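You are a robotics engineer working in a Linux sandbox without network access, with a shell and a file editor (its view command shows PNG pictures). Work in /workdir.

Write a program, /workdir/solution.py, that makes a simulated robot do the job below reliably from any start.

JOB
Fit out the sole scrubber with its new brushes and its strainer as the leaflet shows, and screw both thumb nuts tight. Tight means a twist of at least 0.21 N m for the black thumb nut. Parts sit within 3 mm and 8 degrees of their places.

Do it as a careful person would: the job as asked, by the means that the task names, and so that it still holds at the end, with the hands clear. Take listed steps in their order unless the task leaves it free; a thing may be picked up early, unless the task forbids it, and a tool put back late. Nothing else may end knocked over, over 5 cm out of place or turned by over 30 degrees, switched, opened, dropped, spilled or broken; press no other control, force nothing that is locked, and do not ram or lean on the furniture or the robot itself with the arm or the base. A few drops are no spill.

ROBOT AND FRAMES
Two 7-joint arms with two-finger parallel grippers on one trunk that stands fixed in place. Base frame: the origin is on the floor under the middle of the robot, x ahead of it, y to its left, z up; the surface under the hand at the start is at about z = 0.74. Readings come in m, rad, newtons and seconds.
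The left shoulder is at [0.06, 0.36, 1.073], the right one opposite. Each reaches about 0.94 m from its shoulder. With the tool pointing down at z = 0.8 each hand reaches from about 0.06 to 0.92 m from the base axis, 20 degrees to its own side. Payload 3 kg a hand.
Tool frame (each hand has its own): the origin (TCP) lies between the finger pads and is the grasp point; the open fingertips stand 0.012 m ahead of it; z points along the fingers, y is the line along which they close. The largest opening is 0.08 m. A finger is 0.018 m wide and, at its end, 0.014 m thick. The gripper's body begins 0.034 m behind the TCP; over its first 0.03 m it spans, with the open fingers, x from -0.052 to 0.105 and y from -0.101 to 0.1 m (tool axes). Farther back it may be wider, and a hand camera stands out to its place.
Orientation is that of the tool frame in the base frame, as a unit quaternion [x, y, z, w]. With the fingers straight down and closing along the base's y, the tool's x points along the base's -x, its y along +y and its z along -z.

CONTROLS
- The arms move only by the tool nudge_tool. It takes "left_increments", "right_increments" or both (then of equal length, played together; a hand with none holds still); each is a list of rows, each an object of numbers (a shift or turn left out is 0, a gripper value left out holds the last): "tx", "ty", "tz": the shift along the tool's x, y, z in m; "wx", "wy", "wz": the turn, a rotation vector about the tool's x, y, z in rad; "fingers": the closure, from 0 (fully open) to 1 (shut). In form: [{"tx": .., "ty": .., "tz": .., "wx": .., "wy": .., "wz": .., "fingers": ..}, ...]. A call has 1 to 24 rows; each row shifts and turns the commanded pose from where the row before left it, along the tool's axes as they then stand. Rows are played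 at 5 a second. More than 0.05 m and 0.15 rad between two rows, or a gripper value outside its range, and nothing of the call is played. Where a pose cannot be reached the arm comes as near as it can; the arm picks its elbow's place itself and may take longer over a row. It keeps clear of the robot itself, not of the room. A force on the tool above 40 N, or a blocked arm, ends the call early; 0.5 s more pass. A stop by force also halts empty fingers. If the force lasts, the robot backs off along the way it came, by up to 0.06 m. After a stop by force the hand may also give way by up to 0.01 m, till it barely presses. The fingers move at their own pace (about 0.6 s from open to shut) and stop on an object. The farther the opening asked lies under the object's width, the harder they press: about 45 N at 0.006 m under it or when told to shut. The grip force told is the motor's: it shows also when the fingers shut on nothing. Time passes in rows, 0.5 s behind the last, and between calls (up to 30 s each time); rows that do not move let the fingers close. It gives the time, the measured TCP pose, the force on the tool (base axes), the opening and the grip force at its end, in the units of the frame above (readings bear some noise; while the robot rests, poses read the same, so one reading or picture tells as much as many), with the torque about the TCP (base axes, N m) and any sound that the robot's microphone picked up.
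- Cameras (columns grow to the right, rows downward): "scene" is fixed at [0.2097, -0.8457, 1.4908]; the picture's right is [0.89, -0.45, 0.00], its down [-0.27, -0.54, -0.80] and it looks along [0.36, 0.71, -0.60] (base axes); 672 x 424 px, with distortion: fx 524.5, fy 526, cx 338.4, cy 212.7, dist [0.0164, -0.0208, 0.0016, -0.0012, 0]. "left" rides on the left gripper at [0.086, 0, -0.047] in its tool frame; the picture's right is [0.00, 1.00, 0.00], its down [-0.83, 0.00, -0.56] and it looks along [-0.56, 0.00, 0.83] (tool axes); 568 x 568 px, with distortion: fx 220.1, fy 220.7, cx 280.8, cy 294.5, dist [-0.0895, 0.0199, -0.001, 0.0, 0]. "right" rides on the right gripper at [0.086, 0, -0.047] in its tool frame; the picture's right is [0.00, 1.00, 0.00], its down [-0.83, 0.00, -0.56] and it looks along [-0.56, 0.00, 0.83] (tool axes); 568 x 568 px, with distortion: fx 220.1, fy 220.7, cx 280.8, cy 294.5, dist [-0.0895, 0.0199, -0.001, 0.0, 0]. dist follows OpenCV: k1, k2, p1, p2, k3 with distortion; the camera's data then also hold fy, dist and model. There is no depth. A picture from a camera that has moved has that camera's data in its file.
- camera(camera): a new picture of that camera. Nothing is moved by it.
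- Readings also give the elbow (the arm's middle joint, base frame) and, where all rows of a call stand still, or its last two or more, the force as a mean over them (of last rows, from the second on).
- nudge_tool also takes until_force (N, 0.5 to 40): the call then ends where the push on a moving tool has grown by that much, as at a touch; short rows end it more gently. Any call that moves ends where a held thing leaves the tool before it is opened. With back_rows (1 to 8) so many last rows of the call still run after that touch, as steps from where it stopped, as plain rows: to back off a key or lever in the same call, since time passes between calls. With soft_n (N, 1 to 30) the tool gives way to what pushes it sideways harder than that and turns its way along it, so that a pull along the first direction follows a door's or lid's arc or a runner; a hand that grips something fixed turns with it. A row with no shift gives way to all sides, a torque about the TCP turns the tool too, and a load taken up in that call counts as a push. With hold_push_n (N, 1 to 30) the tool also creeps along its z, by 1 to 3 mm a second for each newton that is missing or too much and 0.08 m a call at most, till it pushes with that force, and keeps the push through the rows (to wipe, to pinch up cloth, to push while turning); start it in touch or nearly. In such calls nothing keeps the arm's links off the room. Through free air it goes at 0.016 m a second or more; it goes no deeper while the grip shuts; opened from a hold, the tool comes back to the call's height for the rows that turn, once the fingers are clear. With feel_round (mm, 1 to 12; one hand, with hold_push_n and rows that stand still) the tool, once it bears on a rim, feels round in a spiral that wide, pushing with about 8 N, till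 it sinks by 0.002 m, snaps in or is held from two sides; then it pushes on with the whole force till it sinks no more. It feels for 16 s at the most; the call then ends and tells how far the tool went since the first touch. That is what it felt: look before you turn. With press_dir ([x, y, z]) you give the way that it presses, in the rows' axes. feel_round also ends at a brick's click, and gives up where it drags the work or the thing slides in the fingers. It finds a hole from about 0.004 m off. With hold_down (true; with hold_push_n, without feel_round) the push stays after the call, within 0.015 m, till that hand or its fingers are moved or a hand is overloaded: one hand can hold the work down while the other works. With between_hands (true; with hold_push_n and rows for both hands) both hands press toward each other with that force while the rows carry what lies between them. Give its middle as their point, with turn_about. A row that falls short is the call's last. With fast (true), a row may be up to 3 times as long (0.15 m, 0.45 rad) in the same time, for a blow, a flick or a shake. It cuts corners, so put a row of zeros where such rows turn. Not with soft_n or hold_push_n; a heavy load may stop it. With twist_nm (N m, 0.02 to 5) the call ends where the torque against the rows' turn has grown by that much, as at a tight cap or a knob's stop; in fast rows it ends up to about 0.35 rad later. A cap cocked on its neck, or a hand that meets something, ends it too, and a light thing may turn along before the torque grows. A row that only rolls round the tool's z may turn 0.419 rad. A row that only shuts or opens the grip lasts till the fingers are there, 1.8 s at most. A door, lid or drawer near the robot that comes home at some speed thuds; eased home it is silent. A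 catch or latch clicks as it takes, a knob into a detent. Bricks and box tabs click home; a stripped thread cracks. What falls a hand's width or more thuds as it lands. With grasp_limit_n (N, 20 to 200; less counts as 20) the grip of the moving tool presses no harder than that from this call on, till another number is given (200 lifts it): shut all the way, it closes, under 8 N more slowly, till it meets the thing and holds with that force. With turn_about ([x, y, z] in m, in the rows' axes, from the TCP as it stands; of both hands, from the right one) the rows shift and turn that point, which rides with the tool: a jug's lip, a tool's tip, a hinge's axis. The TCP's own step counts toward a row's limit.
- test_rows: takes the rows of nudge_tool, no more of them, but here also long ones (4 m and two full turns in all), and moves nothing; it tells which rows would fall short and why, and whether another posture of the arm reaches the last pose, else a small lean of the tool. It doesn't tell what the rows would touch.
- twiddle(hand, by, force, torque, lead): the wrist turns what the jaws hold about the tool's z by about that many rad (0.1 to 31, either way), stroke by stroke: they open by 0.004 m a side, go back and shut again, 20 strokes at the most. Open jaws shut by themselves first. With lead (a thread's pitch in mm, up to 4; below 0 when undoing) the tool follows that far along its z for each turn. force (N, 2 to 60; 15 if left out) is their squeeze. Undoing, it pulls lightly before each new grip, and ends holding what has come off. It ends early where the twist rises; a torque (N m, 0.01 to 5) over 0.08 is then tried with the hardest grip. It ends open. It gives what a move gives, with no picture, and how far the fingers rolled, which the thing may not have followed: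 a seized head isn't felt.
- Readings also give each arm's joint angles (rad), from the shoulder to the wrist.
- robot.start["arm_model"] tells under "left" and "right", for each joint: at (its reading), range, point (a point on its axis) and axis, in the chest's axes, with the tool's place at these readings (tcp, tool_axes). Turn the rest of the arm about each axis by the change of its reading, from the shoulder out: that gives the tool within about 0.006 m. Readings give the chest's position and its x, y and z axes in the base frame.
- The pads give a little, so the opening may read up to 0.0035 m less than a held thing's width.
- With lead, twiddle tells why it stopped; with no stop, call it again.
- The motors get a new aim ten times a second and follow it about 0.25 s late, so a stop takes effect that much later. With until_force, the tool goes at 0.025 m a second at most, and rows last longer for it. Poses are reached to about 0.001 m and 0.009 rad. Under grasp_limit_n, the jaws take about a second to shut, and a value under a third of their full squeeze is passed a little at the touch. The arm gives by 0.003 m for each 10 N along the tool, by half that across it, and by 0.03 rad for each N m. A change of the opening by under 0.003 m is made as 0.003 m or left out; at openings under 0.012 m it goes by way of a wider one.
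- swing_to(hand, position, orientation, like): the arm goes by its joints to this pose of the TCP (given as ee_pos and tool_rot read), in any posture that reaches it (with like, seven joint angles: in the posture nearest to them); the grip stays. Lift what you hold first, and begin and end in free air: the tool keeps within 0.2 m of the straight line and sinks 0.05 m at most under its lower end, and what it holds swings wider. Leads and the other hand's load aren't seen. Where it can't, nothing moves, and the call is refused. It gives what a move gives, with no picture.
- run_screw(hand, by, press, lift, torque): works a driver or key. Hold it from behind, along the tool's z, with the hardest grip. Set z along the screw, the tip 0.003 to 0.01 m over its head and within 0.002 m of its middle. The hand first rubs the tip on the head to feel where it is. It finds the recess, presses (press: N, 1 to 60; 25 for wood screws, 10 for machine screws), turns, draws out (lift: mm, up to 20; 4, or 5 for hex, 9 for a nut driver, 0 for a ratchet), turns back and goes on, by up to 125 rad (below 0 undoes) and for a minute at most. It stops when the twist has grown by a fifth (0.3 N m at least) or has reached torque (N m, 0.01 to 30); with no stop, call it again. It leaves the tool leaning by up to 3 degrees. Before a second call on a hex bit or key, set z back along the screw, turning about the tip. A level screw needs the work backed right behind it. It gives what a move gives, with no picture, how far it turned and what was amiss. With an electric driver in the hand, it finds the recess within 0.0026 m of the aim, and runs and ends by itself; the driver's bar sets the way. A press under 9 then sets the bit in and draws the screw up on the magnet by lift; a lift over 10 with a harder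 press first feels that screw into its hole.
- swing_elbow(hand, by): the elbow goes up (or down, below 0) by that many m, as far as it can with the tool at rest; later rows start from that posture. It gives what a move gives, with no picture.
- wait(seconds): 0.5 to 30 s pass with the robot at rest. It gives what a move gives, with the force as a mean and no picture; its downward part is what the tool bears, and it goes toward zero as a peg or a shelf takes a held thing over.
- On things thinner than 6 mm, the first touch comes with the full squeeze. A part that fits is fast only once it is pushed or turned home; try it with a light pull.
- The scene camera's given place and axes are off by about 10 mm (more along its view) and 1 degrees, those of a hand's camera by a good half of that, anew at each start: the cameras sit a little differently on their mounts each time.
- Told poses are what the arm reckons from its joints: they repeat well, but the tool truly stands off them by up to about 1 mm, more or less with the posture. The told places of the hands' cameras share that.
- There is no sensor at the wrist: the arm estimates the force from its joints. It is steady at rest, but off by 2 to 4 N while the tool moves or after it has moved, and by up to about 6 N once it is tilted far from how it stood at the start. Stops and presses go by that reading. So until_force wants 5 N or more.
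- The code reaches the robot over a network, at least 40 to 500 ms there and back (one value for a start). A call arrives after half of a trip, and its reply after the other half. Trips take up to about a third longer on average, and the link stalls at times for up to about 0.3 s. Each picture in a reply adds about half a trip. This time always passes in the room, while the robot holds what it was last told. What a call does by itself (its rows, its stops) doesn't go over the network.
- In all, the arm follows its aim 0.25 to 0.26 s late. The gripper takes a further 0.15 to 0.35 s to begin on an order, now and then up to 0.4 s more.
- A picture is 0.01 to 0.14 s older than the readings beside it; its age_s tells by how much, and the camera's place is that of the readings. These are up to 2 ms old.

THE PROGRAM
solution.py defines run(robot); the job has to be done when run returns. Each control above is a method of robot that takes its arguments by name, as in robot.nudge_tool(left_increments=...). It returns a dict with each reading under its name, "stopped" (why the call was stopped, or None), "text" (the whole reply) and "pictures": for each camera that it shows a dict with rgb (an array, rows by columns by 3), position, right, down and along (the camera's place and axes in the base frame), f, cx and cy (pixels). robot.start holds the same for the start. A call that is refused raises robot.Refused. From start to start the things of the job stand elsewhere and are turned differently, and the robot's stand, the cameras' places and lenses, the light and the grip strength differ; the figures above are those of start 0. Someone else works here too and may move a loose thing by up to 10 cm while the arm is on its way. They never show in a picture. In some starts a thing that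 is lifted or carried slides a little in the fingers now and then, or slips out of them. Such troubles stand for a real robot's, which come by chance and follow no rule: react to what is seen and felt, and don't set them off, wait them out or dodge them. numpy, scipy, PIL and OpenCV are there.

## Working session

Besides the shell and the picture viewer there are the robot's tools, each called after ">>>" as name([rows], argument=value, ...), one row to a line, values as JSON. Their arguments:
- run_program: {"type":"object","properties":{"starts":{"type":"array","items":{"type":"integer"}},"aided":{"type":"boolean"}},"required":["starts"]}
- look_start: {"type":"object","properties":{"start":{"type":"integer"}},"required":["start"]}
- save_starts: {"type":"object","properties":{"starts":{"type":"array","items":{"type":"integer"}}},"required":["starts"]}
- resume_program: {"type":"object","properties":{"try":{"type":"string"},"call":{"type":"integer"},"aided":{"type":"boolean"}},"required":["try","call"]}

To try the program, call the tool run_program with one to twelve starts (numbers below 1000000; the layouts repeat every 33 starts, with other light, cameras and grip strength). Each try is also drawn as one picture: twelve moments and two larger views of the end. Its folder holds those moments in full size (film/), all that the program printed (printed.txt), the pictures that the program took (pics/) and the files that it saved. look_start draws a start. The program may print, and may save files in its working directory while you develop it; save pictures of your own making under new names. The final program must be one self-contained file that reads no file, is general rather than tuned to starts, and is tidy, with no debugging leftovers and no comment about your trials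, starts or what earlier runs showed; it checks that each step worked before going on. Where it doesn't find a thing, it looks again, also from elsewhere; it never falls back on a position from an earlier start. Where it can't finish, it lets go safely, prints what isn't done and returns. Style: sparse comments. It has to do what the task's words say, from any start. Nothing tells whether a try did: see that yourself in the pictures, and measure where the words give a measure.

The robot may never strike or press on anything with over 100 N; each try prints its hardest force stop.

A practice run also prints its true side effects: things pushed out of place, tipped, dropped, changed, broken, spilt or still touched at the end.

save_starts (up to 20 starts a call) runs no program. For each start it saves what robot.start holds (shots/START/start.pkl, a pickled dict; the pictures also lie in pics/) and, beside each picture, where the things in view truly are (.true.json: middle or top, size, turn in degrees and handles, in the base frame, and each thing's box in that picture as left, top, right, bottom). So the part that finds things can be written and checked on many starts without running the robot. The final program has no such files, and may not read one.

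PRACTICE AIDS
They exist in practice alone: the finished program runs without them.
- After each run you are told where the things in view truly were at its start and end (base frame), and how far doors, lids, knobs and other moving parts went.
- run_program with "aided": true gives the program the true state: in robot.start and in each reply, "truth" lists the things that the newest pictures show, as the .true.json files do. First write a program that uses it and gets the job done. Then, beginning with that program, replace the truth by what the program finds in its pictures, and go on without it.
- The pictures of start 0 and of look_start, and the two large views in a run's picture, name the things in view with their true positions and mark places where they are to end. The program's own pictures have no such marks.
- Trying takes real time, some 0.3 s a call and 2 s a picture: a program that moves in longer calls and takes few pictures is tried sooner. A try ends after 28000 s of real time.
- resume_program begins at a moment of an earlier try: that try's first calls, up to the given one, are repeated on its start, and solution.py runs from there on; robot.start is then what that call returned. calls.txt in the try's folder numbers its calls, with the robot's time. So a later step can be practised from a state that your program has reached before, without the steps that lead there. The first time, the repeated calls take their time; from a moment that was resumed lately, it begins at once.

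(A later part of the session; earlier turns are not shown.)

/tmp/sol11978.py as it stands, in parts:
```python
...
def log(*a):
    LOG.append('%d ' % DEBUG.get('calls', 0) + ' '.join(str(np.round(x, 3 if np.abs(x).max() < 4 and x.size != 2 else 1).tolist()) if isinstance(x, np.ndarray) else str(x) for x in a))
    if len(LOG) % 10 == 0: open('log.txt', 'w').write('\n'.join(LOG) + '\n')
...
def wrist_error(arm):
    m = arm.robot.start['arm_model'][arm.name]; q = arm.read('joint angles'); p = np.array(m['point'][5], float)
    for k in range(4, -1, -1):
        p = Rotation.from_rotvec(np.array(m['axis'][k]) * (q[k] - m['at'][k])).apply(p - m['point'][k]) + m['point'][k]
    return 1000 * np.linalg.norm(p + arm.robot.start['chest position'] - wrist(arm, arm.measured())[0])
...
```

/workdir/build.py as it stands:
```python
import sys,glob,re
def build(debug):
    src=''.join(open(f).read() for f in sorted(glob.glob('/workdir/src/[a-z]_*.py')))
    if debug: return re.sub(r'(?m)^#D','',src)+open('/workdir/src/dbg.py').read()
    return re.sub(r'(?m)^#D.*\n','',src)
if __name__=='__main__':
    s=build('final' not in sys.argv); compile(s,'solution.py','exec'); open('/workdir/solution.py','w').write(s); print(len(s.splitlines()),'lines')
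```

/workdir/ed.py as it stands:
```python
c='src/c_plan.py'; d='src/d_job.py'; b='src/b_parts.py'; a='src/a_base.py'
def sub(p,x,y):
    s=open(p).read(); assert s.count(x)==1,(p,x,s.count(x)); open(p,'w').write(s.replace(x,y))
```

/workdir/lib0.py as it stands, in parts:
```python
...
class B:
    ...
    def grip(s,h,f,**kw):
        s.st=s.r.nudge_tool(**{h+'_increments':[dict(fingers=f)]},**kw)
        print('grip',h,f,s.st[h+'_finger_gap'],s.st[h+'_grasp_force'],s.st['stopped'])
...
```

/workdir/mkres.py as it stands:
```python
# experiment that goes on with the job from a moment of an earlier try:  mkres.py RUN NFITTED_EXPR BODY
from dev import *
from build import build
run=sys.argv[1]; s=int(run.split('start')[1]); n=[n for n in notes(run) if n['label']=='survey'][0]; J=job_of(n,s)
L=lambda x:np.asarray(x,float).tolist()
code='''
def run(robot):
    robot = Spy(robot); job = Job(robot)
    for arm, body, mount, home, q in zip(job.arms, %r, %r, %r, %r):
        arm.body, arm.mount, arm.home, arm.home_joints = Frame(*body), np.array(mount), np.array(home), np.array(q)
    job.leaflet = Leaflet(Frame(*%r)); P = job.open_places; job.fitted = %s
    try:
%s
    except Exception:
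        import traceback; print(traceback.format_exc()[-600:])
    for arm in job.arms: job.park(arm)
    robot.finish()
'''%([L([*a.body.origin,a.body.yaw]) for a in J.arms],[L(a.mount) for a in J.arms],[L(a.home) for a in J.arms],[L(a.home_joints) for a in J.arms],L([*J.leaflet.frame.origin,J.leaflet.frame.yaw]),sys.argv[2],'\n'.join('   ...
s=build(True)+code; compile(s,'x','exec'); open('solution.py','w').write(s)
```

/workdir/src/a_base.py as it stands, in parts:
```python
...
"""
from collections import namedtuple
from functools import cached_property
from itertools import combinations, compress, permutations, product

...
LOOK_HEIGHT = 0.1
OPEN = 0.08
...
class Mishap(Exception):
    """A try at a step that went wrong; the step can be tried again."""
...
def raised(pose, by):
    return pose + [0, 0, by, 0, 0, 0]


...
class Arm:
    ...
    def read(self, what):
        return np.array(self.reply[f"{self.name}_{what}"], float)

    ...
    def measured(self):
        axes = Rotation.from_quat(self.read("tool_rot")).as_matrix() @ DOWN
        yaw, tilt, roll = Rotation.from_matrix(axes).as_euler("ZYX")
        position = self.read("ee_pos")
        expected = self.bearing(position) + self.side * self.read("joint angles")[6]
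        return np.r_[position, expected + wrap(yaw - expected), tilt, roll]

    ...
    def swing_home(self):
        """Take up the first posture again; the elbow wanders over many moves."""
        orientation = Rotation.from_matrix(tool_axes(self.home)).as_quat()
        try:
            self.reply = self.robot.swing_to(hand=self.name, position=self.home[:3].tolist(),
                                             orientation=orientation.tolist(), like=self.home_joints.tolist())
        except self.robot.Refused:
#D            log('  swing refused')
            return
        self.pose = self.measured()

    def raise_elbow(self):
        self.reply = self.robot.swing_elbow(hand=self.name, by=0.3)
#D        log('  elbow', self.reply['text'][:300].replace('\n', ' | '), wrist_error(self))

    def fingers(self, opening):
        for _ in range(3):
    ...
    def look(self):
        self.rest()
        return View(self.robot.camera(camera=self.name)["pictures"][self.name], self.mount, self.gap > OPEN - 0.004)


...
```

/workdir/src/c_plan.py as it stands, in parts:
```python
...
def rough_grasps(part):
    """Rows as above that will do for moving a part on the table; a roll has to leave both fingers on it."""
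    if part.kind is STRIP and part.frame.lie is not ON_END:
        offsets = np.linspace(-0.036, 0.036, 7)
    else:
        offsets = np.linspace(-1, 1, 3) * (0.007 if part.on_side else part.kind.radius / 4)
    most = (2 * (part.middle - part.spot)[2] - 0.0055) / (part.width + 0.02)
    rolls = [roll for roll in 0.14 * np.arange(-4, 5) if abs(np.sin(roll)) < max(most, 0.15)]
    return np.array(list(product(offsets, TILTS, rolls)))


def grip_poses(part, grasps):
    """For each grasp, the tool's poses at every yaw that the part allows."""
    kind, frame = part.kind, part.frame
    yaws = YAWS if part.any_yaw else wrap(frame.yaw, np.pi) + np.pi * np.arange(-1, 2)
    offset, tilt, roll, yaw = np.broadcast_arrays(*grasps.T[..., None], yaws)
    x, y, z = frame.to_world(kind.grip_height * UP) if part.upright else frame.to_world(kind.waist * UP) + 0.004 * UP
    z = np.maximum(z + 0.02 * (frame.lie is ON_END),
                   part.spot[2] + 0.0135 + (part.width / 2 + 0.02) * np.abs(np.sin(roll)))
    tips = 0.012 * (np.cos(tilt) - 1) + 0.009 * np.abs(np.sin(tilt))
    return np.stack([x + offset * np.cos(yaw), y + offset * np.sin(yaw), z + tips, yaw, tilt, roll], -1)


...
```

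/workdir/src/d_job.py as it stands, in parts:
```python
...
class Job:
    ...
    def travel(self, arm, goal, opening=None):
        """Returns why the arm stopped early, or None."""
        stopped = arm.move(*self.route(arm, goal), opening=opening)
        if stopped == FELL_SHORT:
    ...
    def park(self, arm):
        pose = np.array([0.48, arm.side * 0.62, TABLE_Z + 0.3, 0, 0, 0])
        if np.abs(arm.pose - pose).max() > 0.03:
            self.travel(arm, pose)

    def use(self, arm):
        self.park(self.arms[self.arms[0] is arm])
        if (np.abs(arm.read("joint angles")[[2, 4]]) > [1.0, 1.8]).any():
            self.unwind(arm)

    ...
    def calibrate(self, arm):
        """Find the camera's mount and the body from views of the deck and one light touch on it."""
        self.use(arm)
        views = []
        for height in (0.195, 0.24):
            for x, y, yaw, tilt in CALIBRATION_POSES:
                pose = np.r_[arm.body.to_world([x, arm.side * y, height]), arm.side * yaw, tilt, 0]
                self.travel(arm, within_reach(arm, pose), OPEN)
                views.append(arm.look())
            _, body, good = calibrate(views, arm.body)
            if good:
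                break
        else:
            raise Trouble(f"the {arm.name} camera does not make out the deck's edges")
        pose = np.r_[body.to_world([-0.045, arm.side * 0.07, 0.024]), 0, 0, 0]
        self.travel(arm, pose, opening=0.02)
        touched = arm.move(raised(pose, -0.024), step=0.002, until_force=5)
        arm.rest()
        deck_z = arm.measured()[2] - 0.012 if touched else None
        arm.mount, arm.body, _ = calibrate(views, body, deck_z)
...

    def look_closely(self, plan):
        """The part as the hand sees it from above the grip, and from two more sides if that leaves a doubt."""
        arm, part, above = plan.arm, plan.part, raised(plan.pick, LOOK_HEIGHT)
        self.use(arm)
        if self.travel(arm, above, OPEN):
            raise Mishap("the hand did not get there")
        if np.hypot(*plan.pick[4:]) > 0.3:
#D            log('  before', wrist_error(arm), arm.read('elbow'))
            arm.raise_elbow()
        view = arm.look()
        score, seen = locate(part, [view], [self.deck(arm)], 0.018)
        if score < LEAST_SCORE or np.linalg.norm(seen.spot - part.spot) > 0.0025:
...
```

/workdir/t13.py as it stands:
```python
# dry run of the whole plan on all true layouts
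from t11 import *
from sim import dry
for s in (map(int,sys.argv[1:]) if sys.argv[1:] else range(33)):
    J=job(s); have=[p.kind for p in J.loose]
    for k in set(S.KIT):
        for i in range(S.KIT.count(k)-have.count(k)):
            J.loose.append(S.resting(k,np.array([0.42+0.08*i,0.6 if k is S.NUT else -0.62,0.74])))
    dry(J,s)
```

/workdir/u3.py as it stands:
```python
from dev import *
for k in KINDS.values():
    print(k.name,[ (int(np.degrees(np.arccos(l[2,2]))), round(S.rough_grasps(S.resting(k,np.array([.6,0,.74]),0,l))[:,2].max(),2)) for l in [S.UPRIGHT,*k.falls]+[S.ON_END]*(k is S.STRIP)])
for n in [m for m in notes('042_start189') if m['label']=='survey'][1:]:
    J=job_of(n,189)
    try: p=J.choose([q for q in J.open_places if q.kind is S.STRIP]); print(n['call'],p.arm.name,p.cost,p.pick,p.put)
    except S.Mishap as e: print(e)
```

```bash
cd /workdir && python - <<'EOF'
from ed import *
sub(c,'np.arange(-4, 5) if abs','np.arange(-3, 4) if abs')
sub(c,'''    return np.stack([x + offset * np.cos(yaw), y + offset * np.sin(yaw), z + tips, yaw, tilt, roll], -1)
''','''    aside, cos, sin = -0.01 * np.sin(roll), np.cos(yaw), np.sin(yaw)
    return np.stack([x + offset * cos - aside * sin, y + offset * sin + aside * cos, z + tips, yaw, tilt, roll], -1)
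''')
sub(d,'''    def look_closely(self, plan):
        """The part as the hand sees it from above the grip, and from two more sides if that leaves a doubt."""
        arm, part, above = plan.arm, plan.part, raised(plan.pick, LOOK_HEIGHT)
        self.use(arm)
        if self.travel(arm, above, OPEN):
            raise Mishap("the hand did not get there")
        if np.hypot(*plan.pick[4:]) > 0.3:
#D            log('  before', wrist_error(arm), arm.read('elbow'))
            arm.raise_elbow()
        view = arm.look()
''','''    def hover(self, arm, grip):
        """Bring the open hand over the grip; if it leans much, the elbow has to be high to clear the spindles."""
        steep = np.hypot(*grip[4:]) > 0.3
        self.use(arm, afresh=steep)
        if self.travel(arm, raised(grip, LOOK_HEIGHT), OPEN):
            raise Mishap("the hand did not get there")
        if steep:
#D            log('  before %.0f' % wrist_error(arm), arm.read('elbow'))
            arm.raise_elbow()

    def look_closely(self, plan):
        """The part as the hand sees it from above the grip, and from two more sides if that leaves a doubt."""
        arm, part = plan.arm, plan.part
        self.hover(arm, plan.pick)
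        view = arm.look()
''')
sub(d,'''            if self.travel(arm, above, OPEN):
                raise Mishap("the hand did not get there")
''','''            self.hover(arm, plan.pick)
''')
sub(d,'''    def use(self, arm):
        self.park(self.arms[self.arms[0] is arm])
        if (np.abs''','''    def use(self, arm, afresh=False):
        self.park(self.arms[self.arms[0] is arm])
        if afresh or (np.abs''')
sub(a,'''        self.reply = self.robot.swing_elbow(hand=self.name, by=0.3)
#D        log('  elbow', self.reply['text'][:300].replace('\\n', ' | '), wrist_error(self))
''','''        with suppress(self.robot.Refused):
            self.reply = self.robot.swing_elbow(hand=self.name, by=0.3)
#D            log('  elbow %.0f' % wrist_error(self), self.read('elbow'), (self.measured() - self.pose) * 1000)
''')
sub(a,'''        try:
            self.reply = self.robot.swing_to(hand=self.name, position=self.home[:3].tolist(),
                                             orientation=orientation.tolist(), like=self.home_joints.tolist())
        except self.robot.Refused:
#D            log('  swing refused')
            return
        self.pose = self.measured()
''','''        with suppress(self.robot.Refused):
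            self.reply = self.robot.swing_to(hand=self.name, position=self.home[:3].tolist(),
                                             orientation=orientation.tolist(), like=self.home_joints.tolist())
            self.pose = self.measured()
''')
sub(a,'from collections import namedtuple\n','from collections import namedtuple\nfrom contextlib import suppress\n')
EOF
python u3.py | tail -7; python mkres.py 042_start189 "P[:2]" "job.upset.add(STRIP); job.survey(); job.fit(P[1:3])"
```

```text
182 right 16.072267784336027 [ 0.834 -0.016  0.772  1.766  0.131 -0.42 ] [ 0.746 -0.236  0.771  0.     0.131  0.   ]
236 right 16.25167551365752 [ 0.837 -0.028  0.772  1.762  0.175 -0.42 ] [ 0.734 -0.236  0.771  0.     0.175  0.   ]
290 right 16.075656308026062 [ 0.834 -0.016  0.772  1.762  0.131 -0.42 ] [ 0.746 -0.236  0.771  0.     0.131  0.   ]
344 right 16.558376780088043 [ 0.837 -0.028  0.772  1.732  0.175 -0.42 ] [ 0.734 -0.236  0.771  0.     0.175  0.   ]
406 left 21.76185910628724 [ 0.835  0.017  0.771 -1.348  0.044  0.42 ] [ 0.397 -0.002  0.77  -0.175  0.044  0.   ]
454 left 21.547410369742295 [ 0.833  0.029  0.772 -1.37   0.131  0.42 ] [ 0.386  0.     0.771 -0.175  0.131  0.   ]
500 left 22.196209538110775 [ 0.835  0.017  0.771 -1.348  0.044  0.42 ] [ 0.397 -0.002  0.77  -0.175  0.044  0.   ]
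```

>>> resume_program(try="042_start189", call=137)

```text
start 189: the program ran to its end; ended at 432 s after 103 calls; force stops 0; side effects: none; picture: runs/044_start189/film.png
truly, at the start (base frame, m): splash disc middle [0.578, 0.538, 0.747], turned 144.0 degrees; black brush ring middle [0.467, 0.32, 0.75], turned 128.0 degrees; orange spacer middle [0.709, 0.369, 0.747], turned -131.0 degrees; blue brush ring middle [0.739, 0.291, 0.75], turned 174.0 degrees; orange spacer middle [0.797, 0.515, 0.747], turned 28.0 degrees; white brush ring middle [0.756, 0.607, 0.75], turned 76.0 degrees; clamp flange middle [0.531, 0.446, 0.746], turned -139.0 degrees; red strip brush middle [0.704, 0.442, 0.757], turned 77.0 degrees; splash disc middle [0.763, 0.203, 0.747], turned 99.0 degrees; black brush ring middle [0.656, -0.036, 0.75], turned 15.0 degrees; orange spacer middle [0.536, -0.279, 0.747], turned -178.0 degrees; blue brush ring middle [0.567, -0.051, 0.75], turned -94.0 degrees; orange spacer middle [0.748, 0.072, 0.747], turned 125.0 degrees; white brush ring middle [0.487, -0.179, 0.75], turned -168.0 degrees; clamp flange middle [0.756, -0.093, 0.746], turned 55.0 degrees; red strip brush middle [0.815, 0.073, 0.757], turned -170.0 degrees
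truly, at the end (base frame, m): splash disc middle [0.578, 0.538, 0.747], turned 144.0 degrees; black brush ring middle [0.467, 0.32, 0.75], turned 128.0 degrees; blue brush ring middle [0.739, 0.291, 0.75], turned 174.0 degrees; orange spacer middle [0.797, 0.515, 0.747], turned 28.0 degrees; white brush ring middle [0.756, 0.607, 0.75], turned 76.0 degrees; clamp flange middle [0.531, 0.446, 0.746], turned -139.0 degrees; red strip brush middle [0.636, 0.175, 0.796], turned 91.0 degrees; splash disc middle [0.763, 0.203, 0.747], turned 99.0 degrees; black brush ring middle [0.656, -0.036, 0.75], turned 15.0 degrees; orange spacer middle [0.536, -0.279, 0.747], turned -178.0 degrees; blue brush ring middle [0.567, -0.051, 0.75], turned -94.0 degrees; orange spacer middle [0.748, 0.072, 0.747], turned 125.0 degrees; white brush ring middle [0.487, -0.179, 0.75], turned -168.0 degrees; clamp flange middle [0.756, -0.093, 0.746], turned 55.0 degrees; red strip brush middle [0.636, 0.125, 0.796], turned 90.0 degrees; drain strainer middle [0.557, 0.149, 0.794], turned -66.0 degrees
```

```bash
cd /workdir && grep -v "0:0.00" runs/044_start189/log.txt | cut -c1-220 | head -50
```

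```text
45  inspect red strip brush [833.2, 8.4, 740.1] 0:0.36 true []
45 survey 17 of 17
45 red strip brush right 15.9 [0.834, -0.016, 0.772, 1.768, 0.131, -0.42] [0.746, -0.236, 0.771, 0.0, 0.131, 0.0] STAGE
47   unwind [-0.33, -0.131, -0.222, 2.306, -0.033, 0.962, -0.531]
50   before 4 [0.353, -0.238, 1.15]
51   elbow 4 [0.353, -0.238, 1.15] [0.6, 1.0, 0.9, 4.4, 0.0, -2.3]
53  look 0.64 [2.3, 0.3] q [0.4, 1.1, 0.2, 1.0, -0.5, 0.7, -1.1] w 4
58  gap 1.0 [0.8, 0.1, 4.5] 23.0
63  laid [1.5, 0.3, 8.1, -2.4, -2.8, -6.2]
67 red strip brush right 14.7 [0.806, -0.24, 0.772, 0.0, 0.087, 0.0] [0.672, 0.124, 0.809, -0.001, 0.087, 0.0] Place
70  SURPRISE 0.69 [1.8, 6.0]
77  look 0.57 [1.6, 6.0] q [0.2, 1.0, 0.0, 1.1, 0.0, 1.2, 0.1] w 1
77  SHIFTED
77 red strip brush right 14.8 [0.808, -0.235, 0.772, -0.016, 0.087, 0.0] [0.672, 0.124, 0.809, -0.001, 0.087, 0.0] Place
80  look 0.70 [0.3, -0.0] q [0.2, 1.0, 0.0, 1.1, 0.0, 1.2, 0.2] w 1
85  gap -1.1 [0.505, -0.614, -0.017] 24.0
89  body [0.1, -0.1] -0.0003 q [0.6, 1.0, 0.1, 0.8, -0.0, 1.5, 0.7] w 2
94  in [0.0, 0.0] [0.073, 0.285, -0.229] 5 [0.2, 1.5, 2.5]
97  drawn True [0.8, 0.4, -0.1] [-1.9, 0.0, 1.2] [33.6, 0.0, 34.8]
102  seated 0.59 0.00
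```

```bash
cd /workdir && head -8 runs/042_start188/log.txt | cut -c1-260; grep -l "passed its li" runs/0[234]*/log.txt | while read f; do echo $f; grep -B1 -A1 "passed its li" $f | cut -c1-200 | head -6; done
```

```text
19   STOP stopped in row 7 (left hand): the force on the tool passed its limit at 40 N (the readings are from after the stop); the commanded pose is now the measured one
20 cal left [-1.9, 5.3, 9.8, 1.1, 2.9, 9.6] [0.616, 0.151, 0.791] -0.0061 True
40 cal right [2.3, -5.9, 1.3, -4.1, 0.4, -13.4] [0.616, 0.149, 0.79] 0.0005 True
77 survey 19 of 19
77 strainer left 0.1 [0.779, 0.085, 0.766, -0.175, 0.0, 0.0] [0.558, 0.152, 0.804, -0.175, 0.0, 0.0] Place
80  look 0.49 [0.3, 0.7] q [0.1, 1.0, 0.5, 1.1, -0.5, 1.1, 0.4] w 17
85  gap -0.1 [-0.3, 0.8, 0.028] 25.7
89  body [0.3, -0.6] -0.0005 q [-0.3, 0.1, 0.7, 2.2, -0.1, 0.8, 0.3] w 7
runs/028_start117/log.txt
201  look 0.44 [-0.4, 0.5] q [-0.8, 0.2, 0.5, 2.5, -0.2, 0.5, -0.1] w 15
203   STOP stopped in row 17 (left hand): the force on the tool passed its limit at 40 N (the readings are from after the stop); the commanded pose is now the measured one
203  DESCENT [-0.1, 0.9, 18.2, -0.0, 0.0, -4.0] [-1.0, -0.6, 2.6]
--
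614  twiddle None 15.708 [0.635, -0.032, 0.924] 0.0485
615  twiddle the force on the tool passed its limit at 40 N (the readings are from after the stop); the commanded pose is now the measured one 3.63 [0.635, -0.032, 0.924] 0.0312
runs/029_start104/log.txt
566  twiddle None 15.708 [0.635, 0.132, 0.924] 0.0481
567  twiddle the force on the tool passed its limit at 40 N (the readings are from after the stop); the commanded pose is now the measured one 4.084 [0.635, 0.132, 0.924] 0.03
568  twiddle the twist at the wrist rose to the torque asked for 0.0 [0.635, 0.133, 0.924] 0.046
runs/029_start110/log.txt
97  in [0.0, 0.0] [-0.367, 0.692, -0.256] 5 [-0.6, 0.2, 4.6]
100   STOP stopped in row 1 (right hand): the force on the tool passed its limit at 40 N (the readings are from after the stop); the commanded pose is now the measured one
104  seated 0.54 0.00
runs/031_start143/log.txt
613   unwind [-0.506, 1.574, 1.693, 1.674, -1.557, 1.677, -3.667]
615   STOP stopped (left hand): the force on the tool passed its limit at 51 N (the readings are from after the stop); the commanded pose is now the measured one
616   STOP stopped in row 2 (left hand): the force on the tool passed its limit at 50 N (the readings are from after the stop); the commanded pose is now the measured one
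616   TRAVEL stopped in row 2 (left hand): the force on the tool passed its limit at 50 N (the readings are from after the stop); the commanded pose is now the measured one [0.6, 0.0, 0.9, -4.8, 0.0, 
616  MISHAP it does not run down its thread
runs/035_start149/log.txt
576  twiddle 0.15 None 15.708 [0.636, 0.182, 0.925] 0.0471
577  twiddle 0.15 the force on the tool passed its limit at 40 N (the readings are from after the stop); the commanded pose is now the measured one 3.63 [0.636, 0.182, 0.925] 0.0299
578  twiddle 0.15 the twist at the wrist rose to the torque asked for 0.0 [0.636, 0.182, 0.925] 0.046
runs/038_start155/log.txt
19   STOP stopped in row 7 (left hand): the force on the tool passed its limit at 40 N (the readings are from after the stop); the commanded pose is now the measured one
20 cal left [-2.1, 0.4, -13.0, 5.5, 10.8, 0.7] [0.617, 0.149, 0.79] 0.0019 True
runs/038_start157/log.txt
243  look 0.40 [1.4, 0.3] q [-0.1, 0.2, 0.5, 2.6, -0.2, 0.4, 0.4] w 13
246   STOP stopped in row 1 (right hand): the force on the tool passed its limit at 40 N (the readings are from after the stop); the commanded pose is now the measured one
runs/038_start160/log.txt
638  twiddle 0.15 None 15.708 [0.635, -0.032, 0.925] 0.0471
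639  twiddle 0.15 the force on the tool passed its limit at 40 N (the readings are from after the stop); the commanded pose is now the measured one 5.428 [0.635, -0.033, 0.924] 0.03
640  twiddle 0.15 the twist at the wrist rose to the torque asked for 0.017 [0.636, -0.033, 0.924] 0.0469
runs/038_start161/log.txt
302  look 0.40 [-0.7, 0.7] q [-0.4, 0.0, -0.0, 2.7, 0.0, 0.4, -0.2] w 1
305   STOP stopped in row 1 (right hand): the force on the tool passed its limit at 40 N (the readings are from after the stop); the commanded pose is now the measured one
307  gap 0.3 [-0.5, 0.4, 0.671] 39.2
runs/038_start165/log.txt
541  twiddle 0.15 None 15.359 [0.685, -0.082, 0.925] 0.0483
542  twiddle 0.15 the force on the tool passed its limit at 40 N (the readings are from after the stop); the commanded pose is now the measured one 6.336 [0.685, -0.081, 0.924] 0.0315
543  twiddle 0.15 the twist at the wrist rose to the torque asked for 0.297 [0.685, -0.081, 0.924] 0.0479
runs/042_start188/log.txt
19   STOP stopped in row 7 (left hand): the force on the tool passed its limit at 40 N (the readings are from after the stop); the commanded pose is now the measured one
20 cal left [-1.9, 5.3, 9.8, 1.1, 2.9, 9.6] [0.616, 0.151, 0.791] -0.0061 True
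```

```bash
cd /workdir && python - <<'EOF'
from ed import *
sub(d,"raised(pose, -0.024), step=0.002, until_force=5","raised(pose, -0.024), step=0.001, until_force=5")
EOF
python build.py && rm -rf src_v6 && cp -r src src_v6 && python t13.py 0 5 9 14 20 24 31 | cut -c1-250
```

```text
1481 lines
0 t6/1 
5 t7/1 
9 t7/1 clamp flange r c15 y20 t-30 r0
14 t6/1 red strip brush r c20 y-67 t5 r0
20 t7/1 STAGE blue ring l c10 y-50 t-28 r-8; STAGE thumb nut l c0 y10 t0 r0
24 t5/1 STAGE red strip brush l c8 y-80 t-15 r8
31 t5/1 STAGE spacer r c8 y10 t-12 r8
```

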